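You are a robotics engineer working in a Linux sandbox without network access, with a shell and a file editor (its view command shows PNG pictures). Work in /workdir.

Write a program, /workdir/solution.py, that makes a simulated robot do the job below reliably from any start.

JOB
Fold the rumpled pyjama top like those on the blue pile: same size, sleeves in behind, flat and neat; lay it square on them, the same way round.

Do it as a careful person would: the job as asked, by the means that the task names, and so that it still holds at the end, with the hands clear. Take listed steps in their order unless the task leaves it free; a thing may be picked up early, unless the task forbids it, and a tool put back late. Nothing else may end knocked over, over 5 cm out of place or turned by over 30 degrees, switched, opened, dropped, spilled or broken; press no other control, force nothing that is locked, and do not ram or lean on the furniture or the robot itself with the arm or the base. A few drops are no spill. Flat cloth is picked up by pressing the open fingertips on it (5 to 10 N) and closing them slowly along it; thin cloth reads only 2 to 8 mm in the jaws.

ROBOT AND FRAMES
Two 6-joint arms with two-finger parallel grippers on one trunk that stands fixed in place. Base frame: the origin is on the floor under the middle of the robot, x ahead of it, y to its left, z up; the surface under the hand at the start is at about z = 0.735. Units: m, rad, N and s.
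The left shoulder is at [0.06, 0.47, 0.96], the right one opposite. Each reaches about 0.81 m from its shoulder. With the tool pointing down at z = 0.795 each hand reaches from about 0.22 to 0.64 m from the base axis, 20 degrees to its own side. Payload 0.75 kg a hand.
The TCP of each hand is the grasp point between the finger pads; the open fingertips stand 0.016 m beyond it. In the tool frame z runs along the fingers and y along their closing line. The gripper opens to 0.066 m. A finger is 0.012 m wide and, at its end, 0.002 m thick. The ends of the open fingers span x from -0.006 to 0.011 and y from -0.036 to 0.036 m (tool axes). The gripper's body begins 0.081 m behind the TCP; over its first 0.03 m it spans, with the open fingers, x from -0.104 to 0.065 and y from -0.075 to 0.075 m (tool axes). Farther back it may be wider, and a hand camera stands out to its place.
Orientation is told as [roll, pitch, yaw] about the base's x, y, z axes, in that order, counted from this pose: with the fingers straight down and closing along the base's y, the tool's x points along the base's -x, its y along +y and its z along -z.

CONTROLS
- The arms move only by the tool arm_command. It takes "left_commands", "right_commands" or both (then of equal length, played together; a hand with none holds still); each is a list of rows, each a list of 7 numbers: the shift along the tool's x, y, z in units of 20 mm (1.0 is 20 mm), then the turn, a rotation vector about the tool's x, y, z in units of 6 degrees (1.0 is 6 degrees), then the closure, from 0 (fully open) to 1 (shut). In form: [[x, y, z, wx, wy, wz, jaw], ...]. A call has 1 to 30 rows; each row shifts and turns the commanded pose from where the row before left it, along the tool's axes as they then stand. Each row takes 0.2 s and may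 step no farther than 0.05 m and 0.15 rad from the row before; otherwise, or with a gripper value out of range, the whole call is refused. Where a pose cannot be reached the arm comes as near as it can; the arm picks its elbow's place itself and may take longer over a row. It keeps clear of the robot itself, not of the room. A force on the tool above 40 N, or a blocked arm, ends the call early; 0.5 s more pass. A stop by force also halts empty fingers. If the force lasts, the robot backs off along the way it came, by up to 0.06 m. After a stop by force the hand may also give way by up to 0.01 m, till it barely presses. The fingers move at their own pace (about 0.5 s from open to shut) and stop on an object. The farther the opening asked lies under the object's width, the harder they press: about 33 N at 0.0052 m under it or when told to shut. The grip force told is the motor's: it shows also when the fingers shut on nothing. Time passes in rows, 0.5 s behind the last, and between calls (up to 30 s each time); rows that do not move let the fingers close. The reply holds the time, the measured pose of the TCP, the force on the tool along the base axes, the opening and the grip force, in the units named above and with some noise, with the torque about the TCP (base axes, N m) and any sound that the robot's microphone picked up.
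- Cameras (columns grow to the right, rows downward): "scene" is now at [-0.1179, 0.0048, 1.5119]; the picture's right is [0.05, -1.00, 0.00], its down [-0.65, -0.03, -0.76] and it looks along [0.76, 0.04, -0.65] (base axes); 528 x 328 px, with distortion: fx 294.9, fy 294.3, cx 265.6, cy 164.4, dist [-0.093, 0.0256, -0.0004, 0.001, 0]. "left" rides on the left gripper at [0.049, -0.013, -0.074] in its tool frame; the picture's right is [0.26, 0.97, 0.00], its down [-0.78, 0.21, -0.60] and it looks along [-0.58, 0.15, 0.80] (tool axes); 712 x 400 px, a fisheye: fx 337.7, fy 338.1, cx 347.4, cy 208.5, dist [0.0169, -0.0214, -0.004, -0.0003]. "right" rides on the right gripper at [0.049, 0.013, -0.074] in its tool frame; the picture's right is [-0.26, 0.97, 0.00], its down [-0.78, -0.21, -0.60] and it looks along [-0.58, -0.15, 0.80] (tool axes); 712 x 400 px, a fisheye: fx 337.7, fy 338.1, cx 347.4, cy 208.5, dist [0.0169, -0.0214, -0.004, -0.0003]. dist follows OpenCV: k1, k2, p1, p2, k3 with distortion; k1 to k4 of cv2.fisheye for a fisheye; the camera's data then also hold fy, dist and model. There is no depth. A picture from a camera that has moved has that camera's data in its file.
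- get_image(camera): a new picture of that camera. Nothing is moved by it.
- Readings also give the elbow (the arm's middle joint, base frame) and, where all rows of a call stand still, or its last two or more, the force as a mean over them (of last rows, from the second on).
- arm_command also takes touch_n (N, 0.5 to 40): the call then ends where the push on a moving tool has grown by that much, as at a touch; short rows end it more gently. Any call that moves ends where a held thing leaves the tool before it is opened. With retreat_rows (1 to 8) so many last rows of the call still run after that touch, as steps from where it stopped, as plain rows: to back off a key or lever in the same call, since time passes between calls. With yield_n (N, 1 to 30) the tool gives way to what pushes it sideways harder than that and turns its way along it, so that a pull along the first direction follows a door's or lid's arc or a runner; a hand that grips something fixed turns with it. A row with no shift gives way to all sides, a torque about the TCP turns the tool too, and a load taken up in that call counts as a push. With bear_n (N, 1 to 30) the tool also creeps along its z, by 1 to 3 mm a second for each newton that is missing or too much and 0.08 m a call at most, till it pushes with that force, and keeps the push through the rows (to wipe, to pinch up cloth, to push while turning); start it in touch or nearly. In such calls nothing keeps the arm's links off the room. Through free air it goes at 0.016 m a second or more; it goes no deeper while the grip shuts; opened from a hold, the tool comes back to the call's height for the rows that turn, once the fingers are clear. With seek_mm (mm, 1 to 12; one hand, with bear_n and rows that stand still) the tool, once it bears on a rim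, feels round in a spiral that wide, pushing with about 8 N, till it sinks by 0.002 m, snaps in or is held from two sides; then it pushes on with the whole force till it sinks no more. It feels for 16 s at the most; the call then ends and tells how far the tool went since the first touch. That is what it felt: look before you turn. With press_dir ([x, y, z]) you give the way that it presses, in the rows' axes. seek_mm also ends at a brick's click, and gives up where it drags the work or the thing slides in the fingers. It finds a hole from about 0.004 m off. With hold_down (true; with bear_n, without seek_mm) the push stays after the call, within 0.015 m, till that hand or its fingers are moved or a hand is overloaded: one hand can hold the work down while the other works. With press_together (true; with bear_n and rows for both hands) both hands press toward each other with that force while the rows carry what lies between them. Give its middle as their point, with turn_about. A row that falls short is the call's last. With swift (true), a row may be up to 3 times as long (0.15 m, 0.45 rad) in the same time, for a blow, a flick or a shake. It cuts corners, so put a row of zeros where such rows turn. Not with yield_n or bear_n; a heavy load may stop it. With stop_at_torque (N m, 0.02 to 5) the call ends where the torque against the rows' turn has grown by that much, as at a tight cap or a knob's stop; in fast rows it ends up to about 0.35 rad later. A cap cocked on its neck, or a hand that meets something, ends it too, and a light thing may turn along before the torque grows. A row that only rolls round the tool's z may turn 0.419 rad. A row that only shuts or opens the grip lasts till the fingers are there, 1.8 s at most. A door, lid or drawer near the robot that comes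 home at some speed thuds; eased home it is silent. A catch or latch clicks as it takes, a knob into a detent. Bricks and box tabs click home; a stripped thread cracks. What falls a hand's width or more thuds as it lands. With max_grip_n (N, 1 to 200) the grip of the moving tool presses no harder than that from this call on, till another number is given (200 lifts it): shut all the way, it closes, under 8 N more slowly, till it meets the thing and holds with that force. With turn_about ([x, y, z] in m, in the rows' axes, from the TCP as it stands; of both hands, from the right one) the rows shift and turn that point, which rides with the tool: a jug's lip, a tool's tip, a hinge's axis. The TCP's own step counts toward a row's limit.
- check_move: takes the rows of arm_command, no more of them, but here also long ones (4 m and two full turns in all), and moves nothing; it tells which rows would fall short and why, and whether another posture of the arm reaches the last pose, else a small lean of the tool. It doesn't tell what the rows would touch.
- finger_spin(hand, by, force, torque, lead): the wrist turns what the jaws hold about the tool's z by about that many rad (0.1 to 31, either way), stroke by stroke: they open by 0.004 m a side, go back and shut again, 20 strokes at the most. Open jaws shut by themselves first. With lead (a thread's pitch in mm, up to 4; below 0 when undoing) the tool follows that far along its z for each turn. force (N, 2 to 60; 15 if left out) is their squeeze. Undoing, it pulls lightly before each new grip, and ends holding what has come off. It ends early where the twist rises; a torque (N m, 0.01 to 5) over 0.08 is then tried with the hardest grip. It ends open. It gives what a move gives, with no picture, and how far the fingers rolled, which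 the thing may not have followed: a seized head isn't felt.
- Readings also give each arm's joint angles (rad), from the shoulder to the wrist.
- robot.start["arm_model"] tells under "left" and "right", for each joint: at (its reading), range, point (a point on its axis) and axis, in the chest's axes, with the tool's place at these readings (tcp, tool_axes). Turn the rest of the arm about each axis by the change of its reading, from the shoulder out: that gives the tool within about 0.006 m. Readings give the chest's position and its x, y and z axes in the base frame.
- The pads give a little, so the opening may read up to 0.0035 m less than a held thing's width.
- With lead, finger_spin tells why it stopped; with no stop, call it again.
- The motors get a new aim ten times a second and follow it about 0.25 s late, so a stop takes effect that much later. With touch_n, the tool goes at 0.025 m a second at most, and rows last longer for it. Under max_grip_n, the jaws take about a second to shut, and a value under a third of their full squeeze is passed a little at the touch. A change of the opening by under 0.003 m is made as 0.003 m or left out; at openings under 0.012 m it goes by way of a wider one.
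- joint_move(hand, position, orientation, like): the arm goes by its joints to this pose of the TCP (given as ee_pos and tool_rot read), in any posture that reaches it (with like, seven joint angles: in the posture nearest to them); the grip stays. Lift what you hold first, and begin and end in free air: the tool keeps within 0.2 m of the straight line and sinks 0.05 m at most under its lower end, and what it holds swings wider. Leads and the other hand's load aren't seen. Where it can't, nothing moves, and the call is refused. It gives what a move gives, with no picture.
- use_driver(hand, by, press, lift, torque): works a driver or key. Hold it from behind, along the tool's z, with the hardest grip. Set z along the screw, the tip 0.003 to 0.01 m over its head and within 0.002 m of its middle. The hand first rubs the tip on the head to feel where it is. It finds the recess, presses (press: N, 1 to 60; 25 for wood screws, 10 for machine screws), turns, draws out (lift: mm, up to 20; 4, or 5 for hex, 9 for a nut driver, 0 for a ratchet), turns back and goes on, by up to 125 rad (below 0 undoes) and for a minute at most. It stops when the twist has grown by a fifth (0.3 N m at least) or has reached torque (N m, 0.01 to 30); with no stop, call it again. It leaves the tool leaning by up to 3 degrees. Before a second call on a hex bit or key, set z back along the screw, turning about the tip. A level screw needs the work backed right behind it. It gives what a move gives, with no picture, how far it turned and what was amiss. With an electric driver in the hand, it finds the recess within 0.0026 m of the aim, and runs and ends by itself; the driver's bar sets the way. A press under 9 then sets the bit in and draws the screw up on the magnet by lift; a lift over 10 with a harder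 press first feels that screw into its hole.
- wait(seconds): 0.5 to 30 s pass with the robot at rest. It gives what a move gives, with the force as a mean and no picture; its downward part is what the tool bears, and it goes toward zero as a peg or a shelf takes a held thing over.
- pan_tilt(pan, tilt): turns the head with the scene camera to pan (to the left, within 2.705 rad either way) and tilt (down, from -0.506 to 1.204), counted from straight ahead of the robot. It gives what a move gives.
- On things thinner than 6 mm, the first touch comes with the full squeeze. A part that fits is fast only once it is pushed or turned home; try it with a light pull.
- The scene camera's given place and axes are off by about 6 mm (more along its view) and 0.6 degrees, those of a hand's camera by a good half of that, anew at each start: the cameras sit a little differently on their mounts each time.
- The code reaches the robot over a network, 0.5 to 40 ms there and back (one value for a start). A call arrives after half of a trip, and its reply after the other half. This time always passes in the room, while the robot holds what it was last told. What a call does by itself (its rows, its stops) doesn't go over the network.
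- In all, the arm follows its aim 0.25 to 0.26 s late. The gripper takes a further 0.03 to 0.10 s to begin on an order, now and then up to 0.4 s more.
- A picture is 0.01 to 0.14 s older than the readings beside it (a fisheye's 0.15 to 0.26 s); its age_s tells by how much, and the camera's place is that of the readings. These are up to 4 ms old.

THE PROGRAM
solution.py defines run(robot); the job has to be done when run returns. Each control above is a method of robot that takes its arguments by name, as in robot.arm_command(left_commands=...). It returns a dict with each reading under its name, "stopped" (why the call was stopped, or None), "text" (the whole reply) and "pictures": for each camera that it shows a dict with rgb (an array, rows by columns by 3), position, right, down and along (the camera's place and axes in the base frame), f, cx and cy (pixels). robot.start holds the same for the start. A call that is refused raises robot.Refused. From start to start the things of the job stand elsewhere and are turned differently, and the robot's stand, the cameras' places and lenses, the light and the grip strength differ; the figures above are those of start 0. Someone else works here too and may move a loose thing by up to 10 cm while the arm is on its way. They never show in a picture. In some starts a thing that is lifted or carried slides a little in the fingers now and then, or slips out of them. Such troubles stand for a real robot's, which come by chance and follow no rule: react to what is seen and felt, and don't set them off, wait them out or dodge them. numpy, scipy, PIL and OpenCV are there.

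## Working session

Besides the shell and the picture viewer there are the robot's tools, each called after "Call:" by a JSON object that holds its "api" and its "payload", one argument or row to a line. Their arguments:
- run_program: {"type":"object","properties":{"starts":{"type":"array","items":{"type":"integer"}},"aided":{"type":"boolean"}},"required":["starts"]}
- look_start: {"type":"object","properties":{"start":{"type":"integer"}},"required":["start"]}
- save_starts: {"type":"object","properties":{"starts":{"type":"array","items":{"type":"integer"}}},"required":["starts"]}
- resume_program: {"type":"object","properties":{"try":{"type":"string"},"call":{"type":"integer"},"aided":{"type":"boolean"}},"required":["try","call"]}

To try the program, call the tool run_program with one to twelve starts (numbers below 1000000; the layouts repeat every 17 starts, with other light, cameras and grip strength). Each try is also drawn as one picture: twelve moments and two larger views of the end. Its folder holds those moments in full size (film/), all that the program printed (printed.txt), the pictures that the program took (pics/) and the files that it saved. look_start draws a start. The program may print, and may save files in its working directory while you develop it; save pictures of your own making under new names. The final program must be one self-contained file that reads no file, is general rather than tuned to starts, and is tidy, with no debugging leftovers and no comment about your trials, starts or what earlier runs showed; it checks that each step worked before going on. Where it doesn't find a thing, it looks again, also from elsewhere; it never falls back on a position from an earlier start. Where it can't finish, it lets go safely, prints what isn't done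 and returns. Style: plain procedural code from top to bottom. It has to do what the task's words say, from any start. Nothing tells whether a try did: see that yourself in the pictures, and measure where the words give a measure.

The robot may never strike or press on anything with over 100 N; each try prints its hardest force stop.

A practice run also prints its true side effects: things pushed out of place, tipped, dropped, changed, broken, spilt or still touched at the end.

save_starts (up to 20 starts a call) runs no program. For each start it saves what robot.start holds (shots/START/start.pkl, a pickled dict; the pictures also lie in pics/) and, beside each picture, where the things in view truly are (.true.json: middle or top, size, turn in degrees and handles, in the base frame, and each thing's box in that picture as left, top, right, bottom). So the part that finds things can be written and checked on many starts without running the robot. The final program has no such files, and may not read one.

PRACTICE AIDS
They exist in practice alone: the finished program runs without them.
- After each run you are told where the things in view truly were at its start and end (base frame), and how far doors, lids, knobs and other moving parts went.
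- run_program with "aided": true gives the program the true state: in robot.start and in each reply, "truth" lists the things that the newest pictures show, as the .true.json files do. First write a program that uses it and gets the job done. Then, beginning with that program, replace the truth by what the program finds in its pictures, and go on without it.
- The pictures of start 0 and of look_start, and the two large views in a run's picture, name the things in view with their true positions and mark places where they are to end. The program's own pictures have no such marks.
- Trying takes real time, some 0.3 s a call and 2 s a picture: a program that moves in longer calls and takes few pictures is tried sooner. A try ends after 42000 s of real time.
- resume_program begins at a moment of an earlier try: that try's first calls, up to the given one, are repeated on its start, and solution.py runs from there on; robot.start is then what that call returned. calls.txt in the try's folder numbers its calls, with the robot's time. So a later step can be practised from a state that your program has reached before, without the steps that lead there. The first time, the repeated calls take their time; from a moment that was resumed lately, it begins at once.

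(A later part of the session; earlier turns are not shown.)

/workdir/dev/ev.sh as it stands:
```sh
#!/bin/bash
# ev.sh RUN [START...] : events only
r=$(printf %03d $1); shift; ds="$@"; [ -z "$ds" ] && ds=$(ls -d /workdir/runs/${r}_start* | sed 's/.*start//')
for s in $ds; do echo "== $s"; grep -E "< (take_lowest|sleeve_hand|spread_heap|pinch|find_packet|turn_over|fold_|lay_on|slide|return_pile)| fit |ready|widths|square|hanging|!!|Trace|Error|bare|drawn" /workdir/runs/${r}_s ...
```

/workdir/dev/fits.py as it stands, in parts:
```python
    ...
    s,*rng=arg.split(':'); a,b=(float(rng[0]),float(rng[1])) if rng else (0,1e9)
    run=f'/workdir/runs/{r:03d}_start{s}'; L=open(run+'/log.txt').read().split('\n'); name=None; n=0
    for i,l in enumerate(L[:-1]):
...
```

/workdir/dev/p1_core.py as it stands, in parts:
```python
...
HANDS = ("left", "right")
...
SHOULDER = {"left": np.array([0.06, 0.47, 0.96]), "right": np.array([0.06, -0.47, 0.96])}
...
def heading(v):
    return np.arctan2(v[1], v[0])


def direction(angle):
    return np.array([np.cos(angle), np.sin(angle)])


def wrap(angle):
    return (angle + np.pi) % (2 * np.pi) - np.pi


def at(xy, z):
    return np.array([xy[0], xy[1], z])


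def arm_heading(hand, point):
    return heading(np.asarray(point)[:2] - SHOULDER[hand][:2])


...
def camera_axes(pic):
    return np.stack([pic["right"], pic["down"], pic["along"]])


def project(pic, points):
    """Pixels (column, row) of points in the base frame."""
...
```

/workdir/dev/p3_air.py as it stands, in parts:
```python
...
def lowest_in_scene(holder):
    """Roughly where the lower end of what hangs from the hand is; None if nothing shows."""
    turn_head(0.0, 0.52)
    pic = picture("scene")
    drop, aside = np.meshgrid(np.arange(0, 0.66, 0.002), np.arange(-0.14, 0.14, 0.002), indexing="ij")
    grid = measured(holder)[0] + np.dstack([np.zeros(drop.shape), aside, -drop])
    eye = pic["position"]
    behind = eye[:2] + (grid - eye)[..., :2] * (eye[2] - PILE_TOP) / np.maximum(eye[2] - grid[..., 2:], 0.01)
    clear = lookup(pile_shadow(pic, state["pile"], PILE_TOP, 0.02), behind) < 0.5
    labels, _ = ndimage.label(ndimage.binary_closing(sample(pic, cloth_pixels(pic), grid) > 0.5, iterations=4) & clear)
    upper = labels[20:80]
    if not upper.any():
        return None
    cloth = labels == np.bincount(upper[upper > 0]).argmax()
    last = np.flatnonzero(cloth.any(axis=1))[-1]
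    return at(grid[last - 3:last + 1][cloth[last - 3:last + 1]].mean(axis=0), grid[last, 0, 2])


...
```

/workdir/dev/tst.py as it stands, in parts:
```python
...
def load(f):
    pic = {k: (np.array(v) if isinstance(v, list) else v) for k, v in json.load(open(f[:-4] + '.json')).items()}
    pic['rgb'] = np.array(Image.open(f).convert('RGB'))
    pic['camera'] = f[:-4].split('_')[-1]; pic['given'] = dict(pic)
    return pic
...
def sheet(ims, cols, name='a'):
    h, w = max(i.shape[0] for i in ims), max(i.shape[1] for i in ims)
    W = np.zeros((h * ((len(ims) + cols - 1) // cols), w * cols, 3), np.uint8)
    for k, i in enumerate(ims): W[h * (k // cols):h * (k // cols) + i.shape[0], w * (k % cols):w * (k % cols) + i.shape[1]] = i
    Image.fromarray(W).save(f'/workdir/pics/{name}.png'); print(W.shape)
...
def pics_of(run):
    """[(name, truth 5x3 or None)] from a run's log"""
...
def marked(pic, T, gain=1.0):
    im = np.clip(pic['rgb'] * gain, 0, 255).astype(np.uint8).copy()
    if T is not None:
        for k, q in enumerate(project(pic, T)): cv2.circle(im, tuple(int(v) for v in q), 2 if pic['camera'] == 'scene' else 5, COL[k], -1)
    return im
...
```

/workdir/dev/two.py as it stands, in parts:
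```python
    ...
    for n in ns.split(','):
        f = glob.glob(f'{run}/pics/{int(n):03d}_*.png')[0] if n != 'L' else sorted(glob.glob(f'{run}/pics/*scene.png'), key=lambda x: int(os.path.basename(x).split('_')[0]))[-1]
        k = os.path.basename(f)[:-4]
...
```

```bash
cd /workdir/dev; ./ev.sh 30; cat > air2.py <<'E'
# air2.py RUN : every air grasp: true lowest corner, estimates, TCP at closing
exec(open('/workdir/dev/tst.py').read())
F=lambda s: np.array([float(x) for x in re.findall(r'-?\d+\.?\d*',s)])
mm=lambda v: 'None' if v is None else '('+' '.join(f'{x*1000:.0f}' for x in v)+')'
for run in sorted(glob.glob(f'/workdir/runs/{int(sys.argv[1]):03d}_start*')):
    if len(sys.argv)>2 and run.split('start')[-1] not in sys.argv[2:]: continue
    print('==',run.split('/')[-1]); est=None; T=None; pics=[]; n=0
    for l in open(run+'/log.txt'):
        m=re.search(r"pic \['(\d+)_(\w+)'\](.*)",l)
        if m:
            v=F(m.group(3).split('pile')[0])
            if len(v)>=15: T=v[:15].reshape(5,3)
            if m.group(2)!='scene': pics.append(m.group(1))
        if '< lowest_from_hand' in l: n+=1
        m=re.search(r'< find_lowest \((\w+)\) -> (.*)',l)
        if m:
            hand={'l':'r','r':'l'}[m.group(1)[0]]; k=T[:,2].argmin(); low=T[k]
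            est=None if 'None' in m.group(2) else F(m.group(2)); views=n; n=0
            if est is None: print(l.split()[0],hand,'none',views,pics[-3:])
        m=re.search(r'#\d+ 1  ([lr])\[([^\]]*)\] e.* w(-?[\d.]+)',l)
        if m and est is not None and m.group(1)==hand and float(m.group(3))<30:
            print(l.split()[0],hand,','.join(pics[-views:]),'true',k,mm(low),'est',mm(est-low),'tcp',mm(F(m.group(2))-low),'w',m.group(3)); est=None
E
python3 air2.py 30
```

```text
== 1
24 tl=0.280|39 tl=0.420|42 hanging 0.3490566037735849 [0.377 0.191] 96.73796764577537|59 tl=0.421|62 hanging 0.4481132075471698 [0.507 0.062] 33.33306140691885|76 spread_heap=F|101 tl=0.243|118 tl=0.422|120 hanging 0.5 [0.493 -0.194] 316.26551692546127|132 fit 0.62 [0.529 -0.221] -61 [1.018 1.003] hem-1:0.0 hem1:0.1 nec-1:0.9 sid-1:0.1 sle-1:0.8|132 ready F up T|156 fit 0.77 [0.379 -0.239] -89 [0.993 0.956] hem1:0.3 sid1:0.8|156 ready F up F|180 fit 0.80 [0.377 -0.254] -93 [1.018 1.013] sid-1:0.9|180 ready T up T|203 fit 0.92 [0.374 -0.269] -90 [1.002 1.017]|203 ready T up F|222 fit 0.96 [0.369 -0.265] -90 [0.981 1.011] hem1:0.9|222 widths [0.18 0.178 0.184 0.182 0.176]|235 drawn [0.005 0.119] {'left': array([0.454, -0.098]), 'right': array([0.322, -0.106])}|245 find_packet={centre:[0.375 -0.093], angle:-1.696, size:[0.215 0.205], fill:0.962}|249 bare 0 1350|258 find_packet={centre:[0.429 -0.13 ], angle:3.157, size:[0.231 0.191], fill:0.959}|261 bare 0 1282|270 find_packet={centre:[0.429 -0.13 ], angle:3.139, size:[0.231 0.192], fill:0.959}|296 square None [0.329 0.092] 0.0|299 bare 0 992|308 return_pile=T|
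== 3
27 tl=0.289|64 tl=None|72 spread_heap=F|108 tl=0.194|136 tl=0.415|139 hanging 0.3018867924528302 [0.48 0.009] 23.064384574442737|153 spread_heap=F|157 return_pile=T|
== 6
25 tl=0.299|53 tl=0.407|55 hanging 0.32075471698113206 [0.459 -0.186] 311.77669724207703|67 fit 0.53 [0.542 -0.2 ] -59 [1.018 0.964] hem-1:0.0 hem1:0.0 sid-1:0.0 sid1:0.8 sle-1:0.7 sle1:0.9|67 ready F up F|91 fit 0.69 [0.374 -0.212] -96 [1.008 0.964] hem-1:0.1 sho-1:0.6 sid-1:0.5|91 ready F up T|113 fit 0.65 [0.387 -0.253] -93 [0.994 0.971] hem-1:0.9 hem1:0.8 sho-1:0.8 sid1:0.4 sle1:0.9|147 tl=0.251|189 tl=None|197 spread_heap=F|201 return_pile=T|
== 7
29 tl=0.218|64 tl=0.412|67 hanging 0.2830188679245283 [0.083 -0.184] 218.04018007342134|105 tl=None|112 spread_heap=F|139 tl=0.145|171 tl=0.431|173 hanging 0.45754716981132076 [0.448 -0.188] 315.50771403082945|184 fit 0.59 [0.51 -0.157] -63 [0.982 0.987] hem-1:0.0 hem1:0.5 nec-1:0.2 sid-1:0.2 sid1:0.9 sle-1:0.8|184 ready F up F|208 fit 0.78 [0.451 -0.249] -85 [1.018 0.987] hem1:0.9 nec-1:0.5 sho-1:0.0 sle1:0.7|208 ready T up T|230 fit 0.56 [0.434 -0.276] -85 [0.988 0.993] hem-1:0.7 hem1:0.5 nec1:0.6 sid1:0.3 sle1:0.4|230 return_pile=T|
== 8
30 tl=0.253|66 tl=0.425|69 hanging 0.37735849056603776 [0.201 -0.036] 184.21647077521158|107 tl=None|114 spread_heap=F|163 tl=None|170 spread_heap=F|175 return_pile=T|
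== 9
24 tl=0.267|55 tl=0.422|57 hanging 0.33962264150943394 [0.448 -0.178] 315.5548513179412|68 fit 0.56 [0.524 -0.183] -58 [1.018 0.948] hem-1:0.0 hem1:0.2 nec-1:0.9 sid-1:0.0 sle-1:0.8|68 ready F up F|91 fit 0.70 [0.373 -0.227] -94 [1.016 0.96 ] hem-1:0.8 hem1:0.9 nec-1:0.8 sho-1:0.2|91 ready T up T|113 fit 0.67 [0.372 -0.245] -91 [0.981 0.946] hem-1:0.9 hem1:0.8 sid1:0.8 sle1:0.6|113 ready T up F|133 fit 0.89 [0.375 -0.245] -92 [0.986 0.946]|133 widths [0.176 0.182 0.186 0.2 0.204]|146 drawn [-0.011 0.1 ] {'left': array([0.457, -0.102]), 'right': array([0.295, -0.105])}|156 find_packet={centre:[0.378 -0.067], angle:-1.765, size:[0.223 0.22 ], fill:0.954}|156 return_pile=T|
== 030_start1
24.8 r 014,016,018 true 3 (425 -3 1114) est (1 1 -3) tcp (0 -1 14) w 1.4
39.7 l 030,032,034,036 true 1 (365 -123 1045) est (91 84 21) tcp (90 88 46) w 1.7
59.3 r 050,052,054,057 true 0 (356 56 1060) est (17 13 4) tcp (17 11 22) w 2.5
101.9 r 086,088,090 true 2 (462 -24 1160) est (6 9 -13) tcp (5 5 12) w 2.0
118.2 l 101,103,105,107 true 0 (338 -105 1066) est (15 6 -4) tcp (14 8 15) w 2.5
== 030_start3
27.1 r 014,016,018,021 true 3 (467 45 1120) est (-7 -2 -17) tcp (-9 -3 -1) w 2.9
40.8 l 032,034,036 true 1 (385 -66 1037) est (-59 49 1) tcp (-61 51 28) w 0.0
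51.4 l 046,048,050 true 1 (383 -72 1037) est (-56 41 2) tcp (-65 53 45) w 0.0
62.1 l 060,062,064 true 1 (383 -72 1037) est (-55 39 1) tcp (-53 35 38) w 0.0
98.2 r 088,090,092 true 2 (473 37 1205) est (-34 -34 -26) tcp (-38 -40 2) w 0.0
108.0 r 100,102,104 true 2 (466 40 1201) est (-22 -26 -23) tcp (-33 -40 17) w 1.1
124.5 l 115,117,119,121,124 true 3 (397 -175 1066) est (31 -50 -19) tcp (17 -25 -11) w 0.0
136.4 l 133,135,137 true 3 (377 -115 1054) est (-32 2 3) tcp (-38 17 36) w 2.2
== 030_start6
25.1 r 014,016,018 true 3 (425 3 1097) est (-6 -7 -3) tcp (-7 -9 15) w 2.2
40.8 l 030,032,034,037 true 1 (373 -151 1043) est (-7 8 21) tcp (-8 9 38) w 0.0
53.2 l 046,048,050,053 true 1 (376 -151 1043) est (-8 7 21) tcp (-15 20 54) w 1.3
147.4 r 115,117,119 true 3 (391 8 1137) est (32 -12 -6) tcp (29 -13 12) w 3.1
162.3 l 130,132,134 true 0 (400 -139 1201) est (94 -36 0) tcp (63 14 4) w 0.0
175.0 l 143,145,147 true 0 (395 -145 1205) est (100 -46 -2) tcp (60 16 7) w 0.0
187.4 l 156,158,160 true 1 (502 -65 1206) est (-13 -131 -2) tcp (-52 -71 7) w 0.0
== 030_start7
29.1 r 014,016,018 true 3 (428 14 1147) est (-8 30 4) tcp (-10 26 34) w 1.6
47.5 l 029,031,033 true 1 (446 -115 1092) est (10 35 -29) tcp (10 36 -11) w 0.4
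64.5 l 043,045,047,050 true 1 (446 -115 1092) est (23 20 -25) tcp (17 32 4) w 2.0
81.7 r 064,066,068 true 3 (358 48 1026) est (-40 -31 9) tcp (-43 -34 38) w 0.0
92.1 r 078,080,082 true 3 (354 46 1026) est (-33 -25 9) tcp (-42 -38 52) w 0.0
103.0 r 092,094,096 true 3 (354 46 1026) est (-32 -21 8) tcp (-30 -17 42) w 0.0
139.8 r 120,122,124 true 3 (411 37 1203) est (-3 35 13) tcp (-5 30 42) w 3.2
155.2 l 134,136,138,140 true 1 (408 -151 1055) est (112 -90 -58) tcp (69 -20 -49) w 0.0
171.1 l 149,151,153 true 1 (414 -138 1054) est (28 13 -24) tcp (20 25 9) w 2.5
== 030_start8
30.0 r 014,016,018 true 3 (404 -1 1124) est (2 8 3) tcp (3 8 23) w 2.0
44.3 l 030,032,034 true 1 (370 -130 1055) est (148 -65 2) tcp (121 -24 7) w 0.0
55.3 l 044,046,048 true 1 (370 -108 1043) est (73 42 13) tcp (64 53 49) w 0.0
66.8 l 058,060,062 true 1 (371 -110 1043) est (79 35 13) tcp (83 30 40) w 2.3
83.5 r 076,078,080 true 0 (387 90 1056) est (-31 -36 0) tcp (-34 -39 31) w 0.0
94.1 r 089,091,093 true 0 (387 89 1055) est (-41 -50 1) tcp (-52 -61 41) w 0.0
105.0 r 103,105,107 true 0 (387 89 1055) est (-42 -50 1) tcp (-38 -45 32) w 0.0
140.8 r 131,133,135 true 0 (415 74 1150) est (-42 -54 -8) tcp (-46 -55 10) w 0.0
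151.1 r 144,146,148 true 0 (415 75 1150) est (-34 -43 -7) tcp (-43 -57 29) w 0.0
161.9 r 157,159,161 true 0 (415 75 1150) est (-32 -41 -5) tcp (-28 -35 23) w 0.0
== 030_start9
24.1 r 014,016,018 true 3 (426 -3 1119) est (-10 -3 -6) tcp (-10 -5 14) w 2.2
42.6 l 030,032,034 true 1 (421 -160 1059) est (43 -66 -12) tcp (21 -27 -5) w 0.0
55.1 l 044,046,048 true 1 (411 -151 1054) est (3 2 0) tcp (-7 13 30) w 2.2
```

```bash
cd /workdir/dev; tail -1 ../runs/030_start1/log.txt | cut -c1-60; cat > hv.py <<'E'
# hv.py RUN START:n,n,n ... : hand pictures turned upright with truth corners
exec(open('/workdir/dev/tst.py').read())
ims=[]; r=int(sys.argv[1]); sc=float(os.environ.get('SC',0.6))
for arg in sys.argv[2:]:
    s,ns=arg.split(':'); run=f'/workdir/runs/{r:03d}_start{s}'; P=dict(pics_of(run))
    for n in ns.split(','):
        f=glob.glob(f'{run}/pics/{int(n):03d}_*.png')[0]; name=os.path.basename(f)[:-4]; pic=load(f)
        im=marked(pic,P.get(name),min(2.5,190/np.percentile(pic['rgb'],85)))
        if pic['camera']!='scene':
            hz=[project(pic,pic['position']+at(direction(a),0)) for a in np.arange(0,6.28,0.05) if at(direction(a),0)@pic['along']>0.3]
            for q in hz: cv2.circle(im,tuple(int(v) for v in q),1,(255,255,255),-1)
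            im=cv2.resize(np.ascontiguousarray(im[::-1,::-1][:,90:640]),None,fx=sc,fy=sc,interpolation=cv2.INTER_AREA)
        else: im=np.ascontiguousarray(im[:240,100:430])
        cv2.putText(im,f'{s} {name}',(3,14),0,0.5,(255,255,0)); ims.append(im)
sheet(ims,int(os.environ.get('COLS',4)))
E
python3 hv.py 30 3:30,32,34,36 8:28,30,32,34 8:74,76,78,80 8:129,131,133,135 7:62,64,66,68
```

```text
 308.1  5107 < return_pile () -> True
(1200, 1320, 3)
```

View /workdir/pics/a.png

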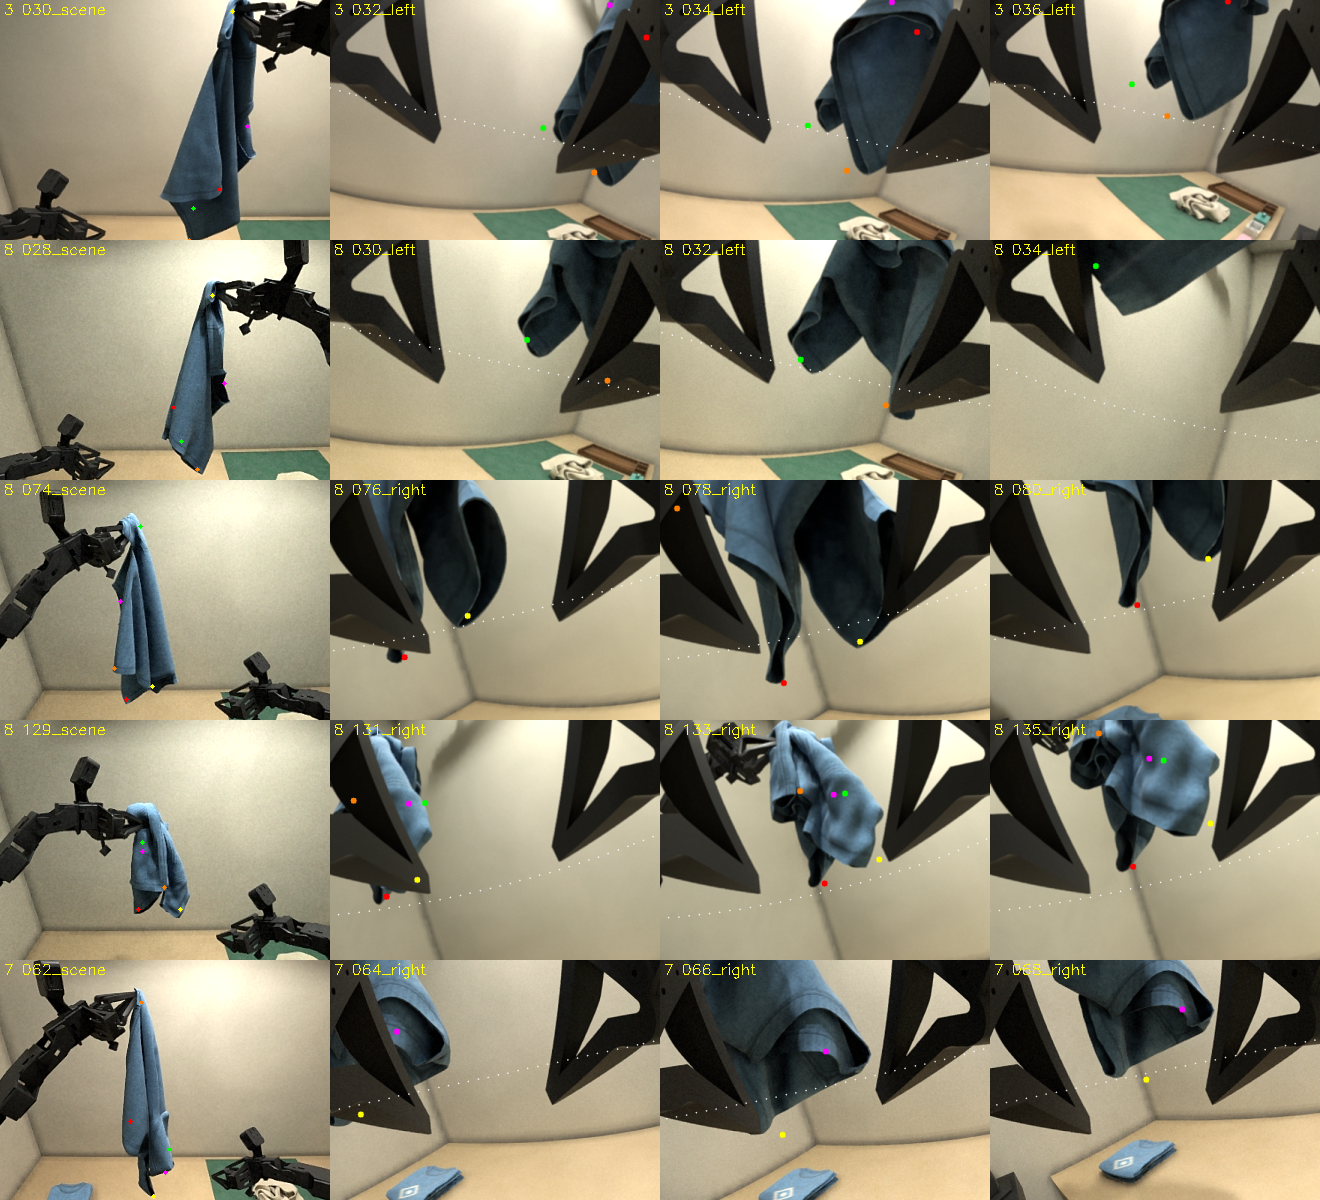

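```bash
cd /workdir/dev; python3 fits.py 30 6 7 9 1
```

```text
(855, 1600, 3)
```

View /workdir/pics/a.png

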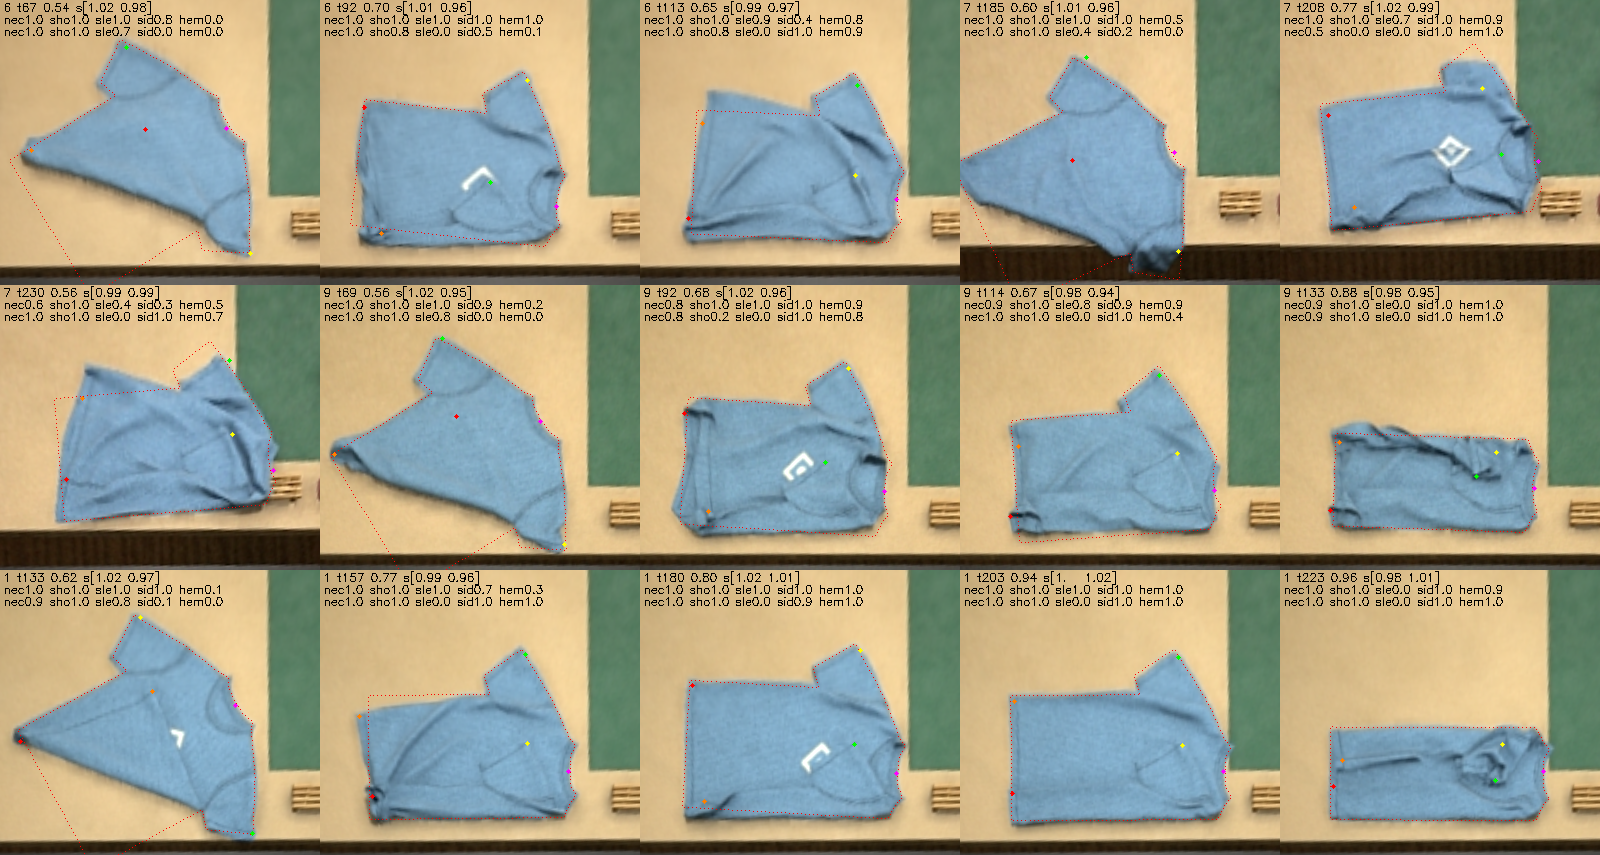

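```bash
cd /workdir/dev; cat > pw.py <<'E'
# pw.py RUN... : jaw widths (left/right, mm) at and after every pinch
import sys,glob,re
for r in sys.argv[1:]:
  for run in sorted(glob.glob(f'/workdir/runs/{int(r):03d}_start*')):
    L=open(run+'/log.txt').read().split('\n'); out=[]
    for i,l in enumerate(L):
        if '< pinch' in l:
            rows=[x for x in L[i-1:i+14] if re.search(r'#\d+ \d+ ',x)]
            W=[]
            for x in rows:
                w=re.findall(r' w(-?[\d.]+)',x)
                if len(w)<2 or float(w[0])>15: break
                W.append('/'.join(w))
            F=re.findall(r'F\[[^\]]*?(-?\d+)\.\]',L[i-1]); z=re.findall(r'[lr]\[[^\]]* (0\.\d+) *\] e',L[i-1])
            kind=next((re.search(r'< (\w+)',x).group(1) for x in L[i+1:] if re.search(r'< (turn_over|fold_side|fold_hem_over|lay_on_pile)',x)),'?')
            out.append(f"   {l.split()[0]:>6} {kind:14} F{'/'.join(F):6} z{'/'.join(z):12} "+' '.join(W))
    print(run.split('/')[-1]); print('\n'.join(out))
E
python3 pw.py 28 30
```

```text
028_start0
    140.3 turn_over      F13/10  z0.756/0.755  6.1/4.2 4.5/3.8 4.2/3.8
    165.3 turn_over      F11/11  z0.754/0.754  4.5/4.2 4.2/3.8 4.2/3.8
    187.7 fold_side      F13/10  z0.753/0.758  3.2/2.6 2.9/2.2
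    207.8 fold_hem_over  F15/11  z0.754/0.758  6.1/3.2 3.5/2.9 3.5/2.9 3.5/2.9
    252.1 lay_on_pile    F13/12  z0.76/0.76    
028_start13
     84.6 turn_over      F12/12  z0.755/0.751  6.1/4.6 4.8/2.9 4.6/2.9
    108.8 turn_over      F10/14  z0.753/0.751  3.9/3.9 3.7/3.7 3.7/3.6
    130.7 turn_over      F10/13  z0.753/0.751  3.7/3.4 3.6/3.0 3.6/2.9
028_start2
     71.9 turn_over      F11/10  z0.755/0.759  6.3/3.6 5.4/3.6 4.8/3.6
     95.0 turn_over      F11/10  z0.753/0.754  4.8/4.5 4.2/4.2 4.2/3.9
028_start4
     63.4 turn_over      F13/11  z0.753/0.755  5.8/3.2 3.0/2.8 2.8/2.8
     87.8 turn_over      F11/12  z0.753/0.753  2.6/3.2 2.4/3.0 2.2/3.0
    111.8 fold_side      F12/10  z0.753/0.756  5.2/2.0 3.2/2.0 3.2/1.8
    133.2 fold_hem_over  F12/12  z0.753/0.763  7.0/5.0 6.4/4.4 6.4/4.8 2.8/4.4
    181.1 lay_on_pile    F12/18  z0.757/0.753  7.0/2.4 5.0/2.4 5.0/2.2 5.0/2.4 5.0/2.4
028_start5
     74.5 turn_over      F11/13  z0.754/0.751  4.8/4.0 4.4/3.7 3.1/3.7
     97.7 turn_over      F10/10  z0.754/0.752  4.2/4.6 4.0/2.9 4.0/2.9
028_start7

030_start1
    141.2 turn_over      F12/11  z0.756/0.756  5.3/3.1 3.1/2.8 3.1/2.5
    165.2 turn_over      F12/12  z0.755/0.753  3.1/7.0 3.1/2.8 3.1/2.8
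    188.5 turn_over      F10/11  z0.754/0.753  3.9/4.5 3.6/4.5 3.4/4.5
    212.1 fold_side      F10/11  z0.755/0.755  3.4/2.5 3.4/2.2 3.4/2.2
    232.2 fold_hem_over  F13/12  z0.755/0.759  6.7/3.9 6.2/3.6 6.2/3.6 6.2/3.9
    279.8 lay_on_pile    F12/17  z0.758/0.755  7.3/7.0 5.3/5.3 5.0/5.3 5.3/5.3 5.3/3.4
030_start3

030_start6
     75.9 turn_over      F12/10  z0.755/0.755  7.6/2.7 6.1/2.5 5.9/2.3
     99.7 turn_over      F11/10  z0.754/0.754  5.0/3.2 2.9/3.4 2.9/3.2
030_start7
    193.5 turn_over      F11/10  z0.753/0.751  3.8/2.0 3.6/2.0 3.2/2.0
    216.6 turn_over      F11/11  z0.753/0.752  3.2/4.0 2.7/3.8 2.7/3.6
030_start8

030_start9
     77.0 turn_over      F13/11  z0.754/0.753  6.2/2.0 4.2/2.0 4.0/2.0
     99.9 turn_over      F12/12  z0.754/0.753  3.6/3.6 2.8/3.6 2.4/3.6
    122.5 fold_side      F10/8   z0.753/0.753  2.8/2.0 2.8/2.0 2.8/2.0
    142.8 fold_hem_over  F12/11  z0.753/0.757  6.4/3.4 2.8/2.8 2.8/2.8 2.8/2.8
```

```bash
cd /workdir/dev; cat two.py; grep -n "pic \[" ../runs/030_start6/log.txt | awk '$2>66 && $2<114 {print $2,$6}' | tr '\n' ' '; echo; grep -n "pic \[" ../runs/030_start9/log.txt | awk '$2>66 && $2<134 {print $2,$6}' | tr '\n' ' '; echo;  grep -n "pic \[" ../runs/030_start7/log.txt | awk '$2>183 {print $2,$6}' | tr '\n' ' '; echo;  grep -n "pic \[" ../runs/030_start1/log.txt | awk '$2>131 {print $2,$6}' | tr '\n' ' '
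```

```text
# two.py RUN:START:n,n,n RUN:START:n,n ... : like look.py over several runs
exec(open('/workdir/dev/tst.py').read())
Z = int(os.environ.get('Z', 400)); C = eval(os.environ.get('C', '(0.42,-0.03)')); half = int(os.environ.get('H', 105)); ims = []
for arg in sys.argv[1:]:
    r, s, ns = arg.split(':'); run = f'/workdir/runs/{int(r):03d}_start{s}'
    for n in ns.split(','):
        f = glob.glob(f'{run}/pics/{int(n):03d}_*.png')[0] if n != 'L' else sorted(glob.glob(f'{run}/pics/*scene.png'), key=lambda x: int(os.path.basename(x).split('_')[0]))[-1]
        k = os.path.basename(f)[:-4]
        p = load(f); im = np.clip(p['rgb'] * min(2.2, 205 / np.percentile(p['rgb'], 85)), 0, 255).astype(np.uint8)
        if 'scene' in k:
            hv = int(half * 0.62); c = project(p, np.array([*C, 0.76])); x0, y0 = int(np.clip(c[0] - half, 0, 528 - 2 * half)), int(np.clip(c[1] - hv, 0, 328 - 2 * hv))
            sc = Z / (2 * half); im = cv2.resize(im[y0:y0 + 2 * hv, x0:x0 + 2 * half], None, fx=sc, fy=sc, interpolation=cv2.INTER_CUBIC)
        else: im = cv2.resize(np.ascontiguousarray(im[::-1, ::-1][:, 33:679]), (Z, int(Z * 0.62)), interpolation=cv2.INTER_AREA)
        cv2.putText(im, f'{r}/{s} {k}', (3, 14), 0, 0.45, (255, 0, 0)); ims.append(im)
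sheet(ims, int(os.environ.get('COLS', 4)))
67.2 ['066_scene'] 71.5 ['068_right'] 71.5 ['069_left'] 80.6 ['075_scene'] 91.5 ['081_scene'] 96.0 ['083_right'] 96.0 ['084_left'] 102.8 ['090_scene'] 113.3 ['096_scene'] 113.3 ['097_scene'] 
68.6 ['062_scene'] 73.3 ['064_right'] 73.3 ['065_left'] 81.7 ['071_scene'] 91.6 ['077_scene'] 96.2 ['079_right'] 96.2 ['080_left'] 103.0 ['086_scene'] 113.9 ['092_scene'] 118.5 ['094_right'] 118.5 ['095_left'] 126.9 ['101_scene'] 126.9 ['102_left'] 126.9 ['103_right'] 133.2 ['107_scene'] 
184.9 ['166_scene'] 189.6 ['168_right'] 189.6 ['169_left'] 197.9 ['174_scene'] 208.2 ['179_scene'] 212.9 ['181_right'] 212.9 ['182_left'] 219.8 ['187_scene'] 230.3 ['192_scene'] 230.3 ['193_scene'] 
132.6 ['120_scene'] 137.3 ['122_right'] 137.3 ['123_left'] 146.0 ['128_scene'] 156.8 ['134_scene'] 161.4 ['136_right'] 161.4 ['137_left'] 168.9 ['142_scene'] 180.2 ['148_scene'] 184.8 ['150_right'] 184.8 ['151_left'] 191.7 ['156_scene'] 203.1 ['162_scene'] 207.7 ['164_right'] 207.7 ['165_left'] 216.7 ['171_scene'] 216.7 ['172_left'] 216.7 ['173_right'] 222.7 ['177_scene'] 227.8 ['179_left'] 227.8 ['180_right'] 235.6 ['185_scene'] 238.9 ['188_scene'] 238.9 ['189_left'] 238.9 ['190_right'] 245.4 ['194_scene'] 249.7 ['196_scene'] 258.6 ['200_scene'] 261.7 ['202_scene'] 270.8 ['206_scene'] 275.3 ['208_left'] 275.3 ['209_right'] 279.8 ['212_scene'] 279.8 ['213_left'] 279.8 ['214_right'] 285.4 ['217_scene'] 289.9 ['220_scene'] 296.1 ['224_scene'] 296.1 ['225_scene'] 299.5 ['227_scene'] 308.1 ['231_scene'] 
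```

```bash
cd /workdir/dev; C="(0.48,-0.03)" H=125 python3 two.py 30:6:75,81,90,96 30:9:71,77,86,92 30:7:174,179,187,192 30:1:128,134,171,177 30:1:194,206,224,231
```

```text
(1230, 1600, 3)
```

View /workdir/pics/a.png

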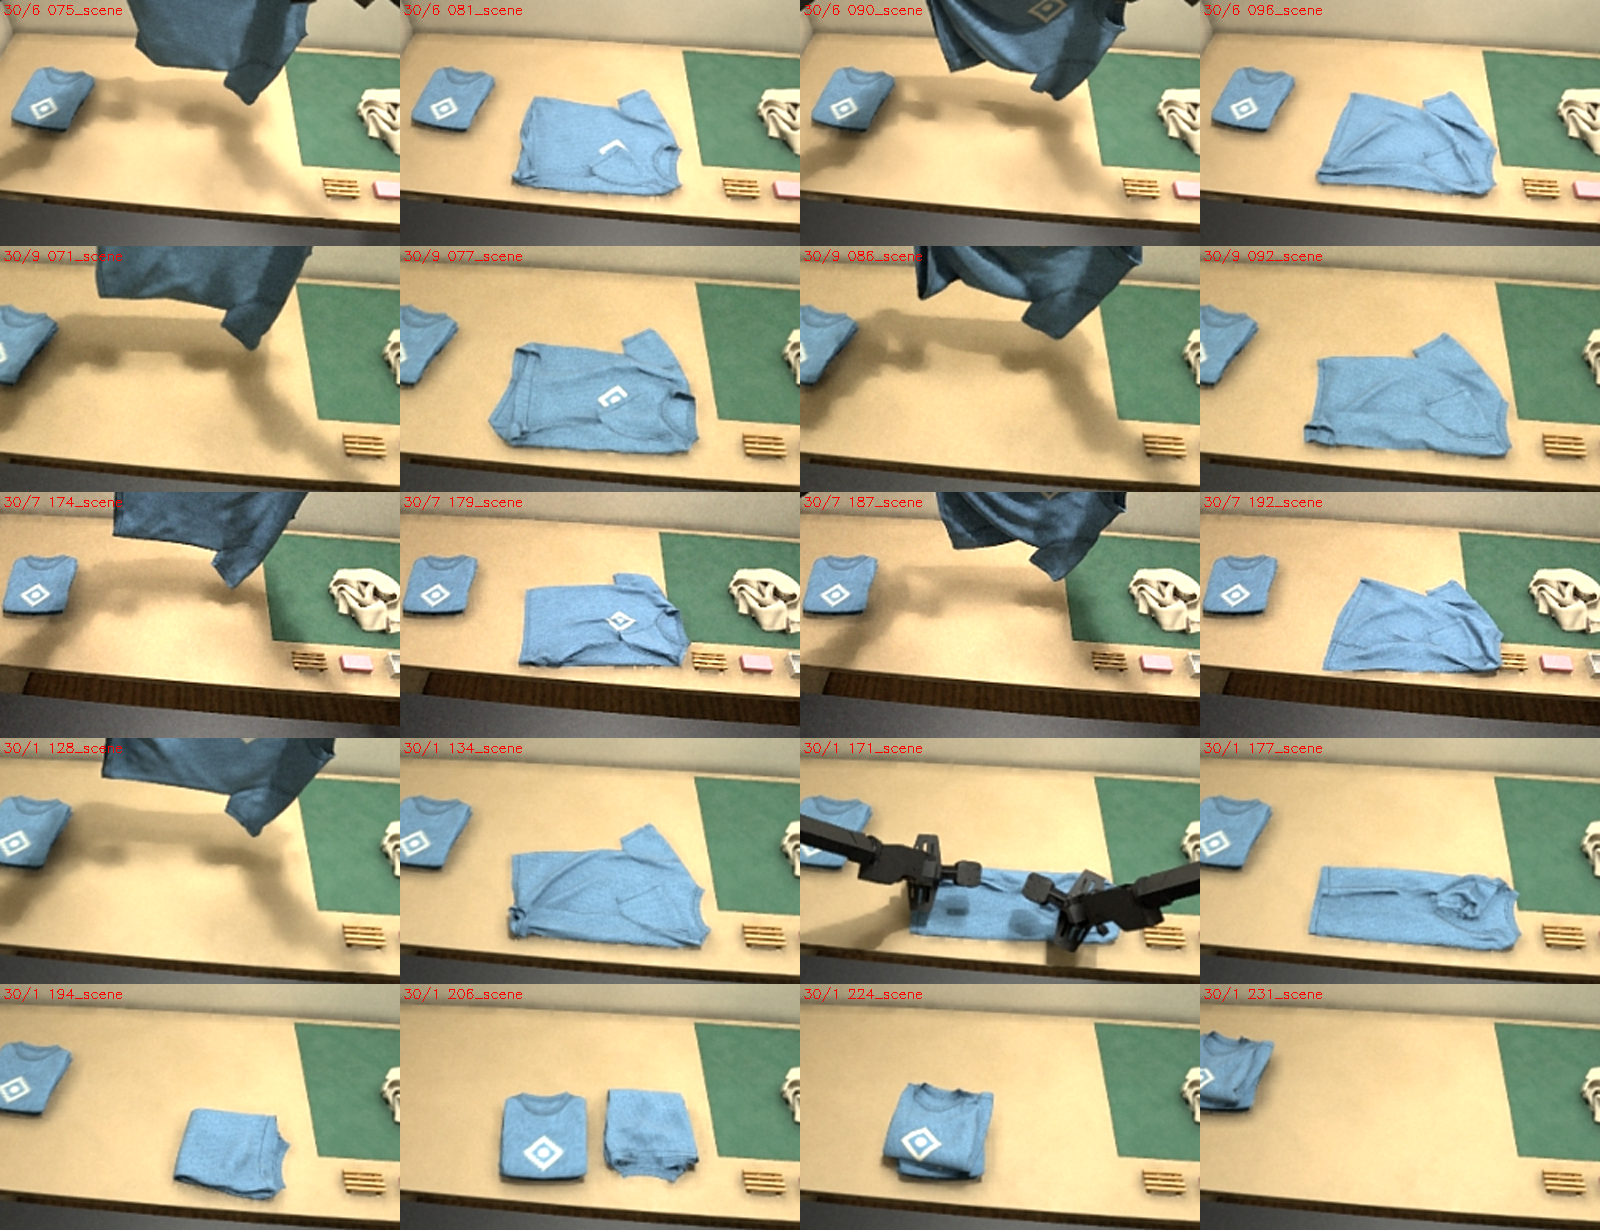

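```bash
cd /workdir/dev; cat > pw.py <<'E'
# pw.py RUN... : jaw widths (mm) at and after every pinch, with the hand's pose (env K = kind filter)
exec(open('/workdir/dev/tst.py').read())
CAM={'left':np.array([[0.26,0.97,0],[-0.78,0.21,-0.6],[-0.58,0.15,0.8]]),'right':np.array([[-0.26,0.97,0],[-0.78,-0.21,-0.6],[-0.58,-0.15,0.8]])}
for r in sys.argv[1:]:
  for run in sorted(glob.glob(f'/workdir/runs/{int(r):03d}_start*')):
    L=open(run+'/log.txt').read().split('\n'); last={}; ang=0; var=''
    for i,l in enumerate(L):
        m=re.search(r"pic \['(\d+_(left|right))'\]",l)
        if m: last[m.group(2)]=m.group(1)
        m=re.search(r" fit \S+ \[.*?\] (-?\d+)",l)
        if m: ang=int(m.group(1))
        m=re.search(r" variant (.*)",l)
        if m: var=m.group(1)
        if '< pinch' in l:
            kind=next((re.search(r'< (\w+)',x).group(1) for x in L[i+1:] if re.search(r'< (turn_over|fold_side|fold_hem_over|lay_on_pile)',x)),'?')
            if os.environ.get('K','') not in kind or 'False' in l[-7:]: continue
            W=[]
            for x in [x for x in L[i-1:i+14] if re.search(r'#\d+ \d+ ',x)]:
                w=re.findall(r' w(-?[\d.]+)',x)
                if len(w)<2 or float(w[0])>15: break
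                W.append(w)
            if not W: continue
            s=f"{run[-11:].split('/')[-1].replace('_start','/'):7}{float(l.split()[0]):4.0f} {kind[:9]:9} {var}"
            for k,h in enumerate(HANDS):
                p=load(f'{run}/pics/{last[h]}.png'); R=camera_axes(p).T@CAM[h]; P=[float(v) for v in re.search(h[0]+r'\[([^\]]*)\] e',L[i-1]).group(1).split()]
                rad=arm_heading(h,P); d=lambda a: int(np.degrees(wrap(2*a)/2))
                s+=f" | r{np.linalg.norm(P[:2]-SHOULDER[h][:2]):.2f} cl-rad{d(heading(R[:,1])-rad):4} miss{d(heading(R[:,1])-np.radians(ang+90)):4} pitch{int(np.degrees(np.arccos(-R[2,2]))):3} w {W[0][k]} {W[-1][k]}"
            print(s)
E
K=turn python3 pw.py 28 30
```

```text
028/0   140 turn_over  | r0.46 cl-rad -49 miss  65 pitch  0 w 6.1 4.2 | r0.54 cl-rad -13 miss   0 pitch  0 w 4.2 3.8
028/0   165 turn_over  | r0.55 cl-rad  31 miss   0 pitch  0 w 4.5 4.2 | r0.48 cl-rad -40 miss   0 pitch  0 w 4.2 3.8/workdir/dev/pw.py:27: RuntimeWarning: invalid value encountered in arccos
  s+=f" | r{np.linalg.norm(P[:2]-SHOULDER[h][:2]):.2f} cl-rad{d(heading(R[:,1])-rad):4} miss{d(heading(R[:,1])-np.radians(ang+90)):4} pitch{int(np.degrees(np.arccos(-R[2,2]))):3} w {W[0][k]} {W[-1][k]}"
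Traceback (most recent call last):
  File "/workdir/dev/pw.py", line 27, in <module>
    s+=f" | r{np.linalg.norm(P[:2]-SHOULDER[h][:2]):.2f} cl-rad{d(heading(R[:,1])-rad):4} miss{d(heading(R[:,1])-np.radians(ang+90)):4} pitch{int(np.degrees(np.arccos(-R[2,2]))):3} w {W[0][k]} {W[-1][k]}"
                                                                                                                                              ~~~^^^^^^^^^^^^^^^^^^^^^^^^^^^^^^^^
ValueError: cannot convert float NaN to integer
```

```bash
cd /workdir/dev; sed -i 's/R=camera_axes(p).T@CAM\[h\];/R=Rotation.from_matrix(camera_axes(p).T@CAM[h]).as_matrix();/' pw.py; K=turn python3 pw.py 28 30; ls ../runs | tr '\n' ' '; sed -n 1,200p ../runs/030_start6/calls.txt | sed -n '60,75p' | cut -c1-200
```

```text
028/0   140 turn_over  | r0.46 cl-rad -49 miss  65 pitch  0 w 6.1 4.2 | r0.54 cl-rad -13 miss   0 pitch  0 w 4.2 3.8
028/0   165 turn_over  | r0.55 cl-rad  31 miss   0 pitch  0 w 4.5 4.2 | r0.48 cl-rad -40 miss   0 pitch  0 w 4.2 3.8
028/13   85 turn_over  | r0.46 cl-rad -32 miss  76 pitch  0 w 6.1 4.6 | r0.54 cl-rad  -5 miss   0 pitch  0 w 4.6 2.9
028/13  109 turn_over  | r0.58 cl-rad  30 miss   0 pitch  0 w 3.9 3.7 | r0.47 cl-rad -37 miss   0 pitch  0 w 3.9 3.6
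028/13  131 turn_over  | r0.55 cl-rad  36 miss   0 pitch  0 w 3.7 3.6 | r0.47 cl-rad -32 miss   0 pitch  0 w 3.4 2.9
028/2    72 turn_over  | r0.45 cl-rad -48 miss  62 pitch  0 w 6.3 4.8 | r0.58 cl-rad -11 miss   0 pitch 17 w 3.6 3.6
028/2    95 turn_over  | r0.56 cl-rad -75 miss  73 pitch  0 w 4.8 4.2 | r0.52 cl-rad -39 miss   0 pitch  0 w 4.5 3.9
028/4    63 turn_over  | r0.48 cl-rad -52 miss  66 pitch  0 w 5.8 2.8 | r0.63 cl-rad -41 miss -34 pitch 21 w 3.2 2.8
028/4    88 turn_over  | r0.56 cl-rad  33 miss   0 pitch  0 w 2.6 2.2 | r0.54 cl-rad -31 miss   0 pitch  0 w 3.2 3.0
028/5    74 turn_over  | r0.52 cl-rad -48 miss  57 pitch  0 w 4.8 3.1 | r0.52 cl-rad   0 miss   0 pitch  0 w 4.0 3.7
028/5    98 turn_over  | r0.59 cl-rad  35 miss   0 pitch  3 w 4.2 4.0 | r0.47 cl-rad -34 miss   0 pitch  0 w 4.6 2.9
030/1   141 turn_over  | r0.48 cl-rad -35 miss  80 pitch  0 w 5.3 3.1 | r0.63 cl-rad -39 miss -35 pitch 26 w 3.1 2.5
030/1   165 turn_over  | r0.52 cl-rad -86 miss  54 pitch  1 w 3.1 3.1 | r0.49 cl-rad -32 miss   0 pitch  0 w 7.0 2.8
030/1   188 turn_over  | r0.54 cl-rad  33 miss   0 pitch  1 w 3.9 3.4 | r0.49 cl-rad -35 miss   0 pitch  0 w 4.5 4.5
030/6    76 turn_over  | r0.51 cl-rad -42 miss  71 pitch  0 w 7.6 5.9 | r0.65 cl-rad -55 miss -51 pitch 26 w 2.7 2.3
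030/6   100 turn_over  | r0.56 cl-rad  28 miss   0 pitch  0 w 5.0 2.9 | r0.51 cl-rad -41 miss   0 pitch  1 w 3.2 3.2
030/7   194 turn_over  | r0.44 cl-rad -71 miss  50 pitch  0 w 3.8 3.2 | r0.63 cl-rad -46 miss -35 pitch 31 w 2.0 2.0
030/7   217 turn_over  | r0.55 cl-rad  40 miss   0 pitch  0 w 3.2 2.7 | r0.56 cl-rad -24 miss   0 pitch  0 w 4.0 3.6
030/9    77 turn_over  | r0.47 cl-rad -36 miss  76 pitch  0 w 6.2 4.0 | r0.64 cl-rad -39 miss -35 pitch 35 w 2.0 2.0
030/9   100 turn_over  | r0.53 cl-rad  33 miss   0 pitch  0 w 3.6 2.4 | r0.49 cl-rad -38 miss   0 pitch  0 w 3.6 3.6
002_start1 003_start0 004_start0 005_start0 006_start0 007_start0 008_start0 009_start0 009_start1 009_start2 009_start3 009_start4 009_start5 010_start0 010_start1 010_start10 010_start11 010_start2 010_start3 010_start4 010_start5 010_start6 010_start7 010_start8 010_start9 011_start0 011_start2 011_start4 011_start5 011_start6 011_start7 012_start5 013_start5 014_start0 014_start10 014_start13 014_start2 014_start5 014_start7 015_start10 016_start10 017_start10 018_start10 019_start10 020_start1 020_start14 020_start9 021_start10 022_start10 023_start10 024_start10 025_start10 026_start10 027_start10 028_start0 028_start13 028_start2 028_start4 028_start5 028_start7 029_start10 030_start1 030_start3 030_start6 030_start7 030_start8 030_start9 60 71.6 s get_image
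61 72.8 s arm_command
62 75.9 s arm_command
63 80.6 s arm_command
64 80.6 s get_image
65 84.6 s arm_command
66 86.5 s arm_command
67 87.6 s arm_command
68 91.5 s arm_command
69 91.5 s get_image
70 96.0 s arm_command
71 96.0 s get_image
72 96.1 s get_image
73 97.1 s arm_command
74 99.7 s arm_command
75 102.8 s arm_command
```

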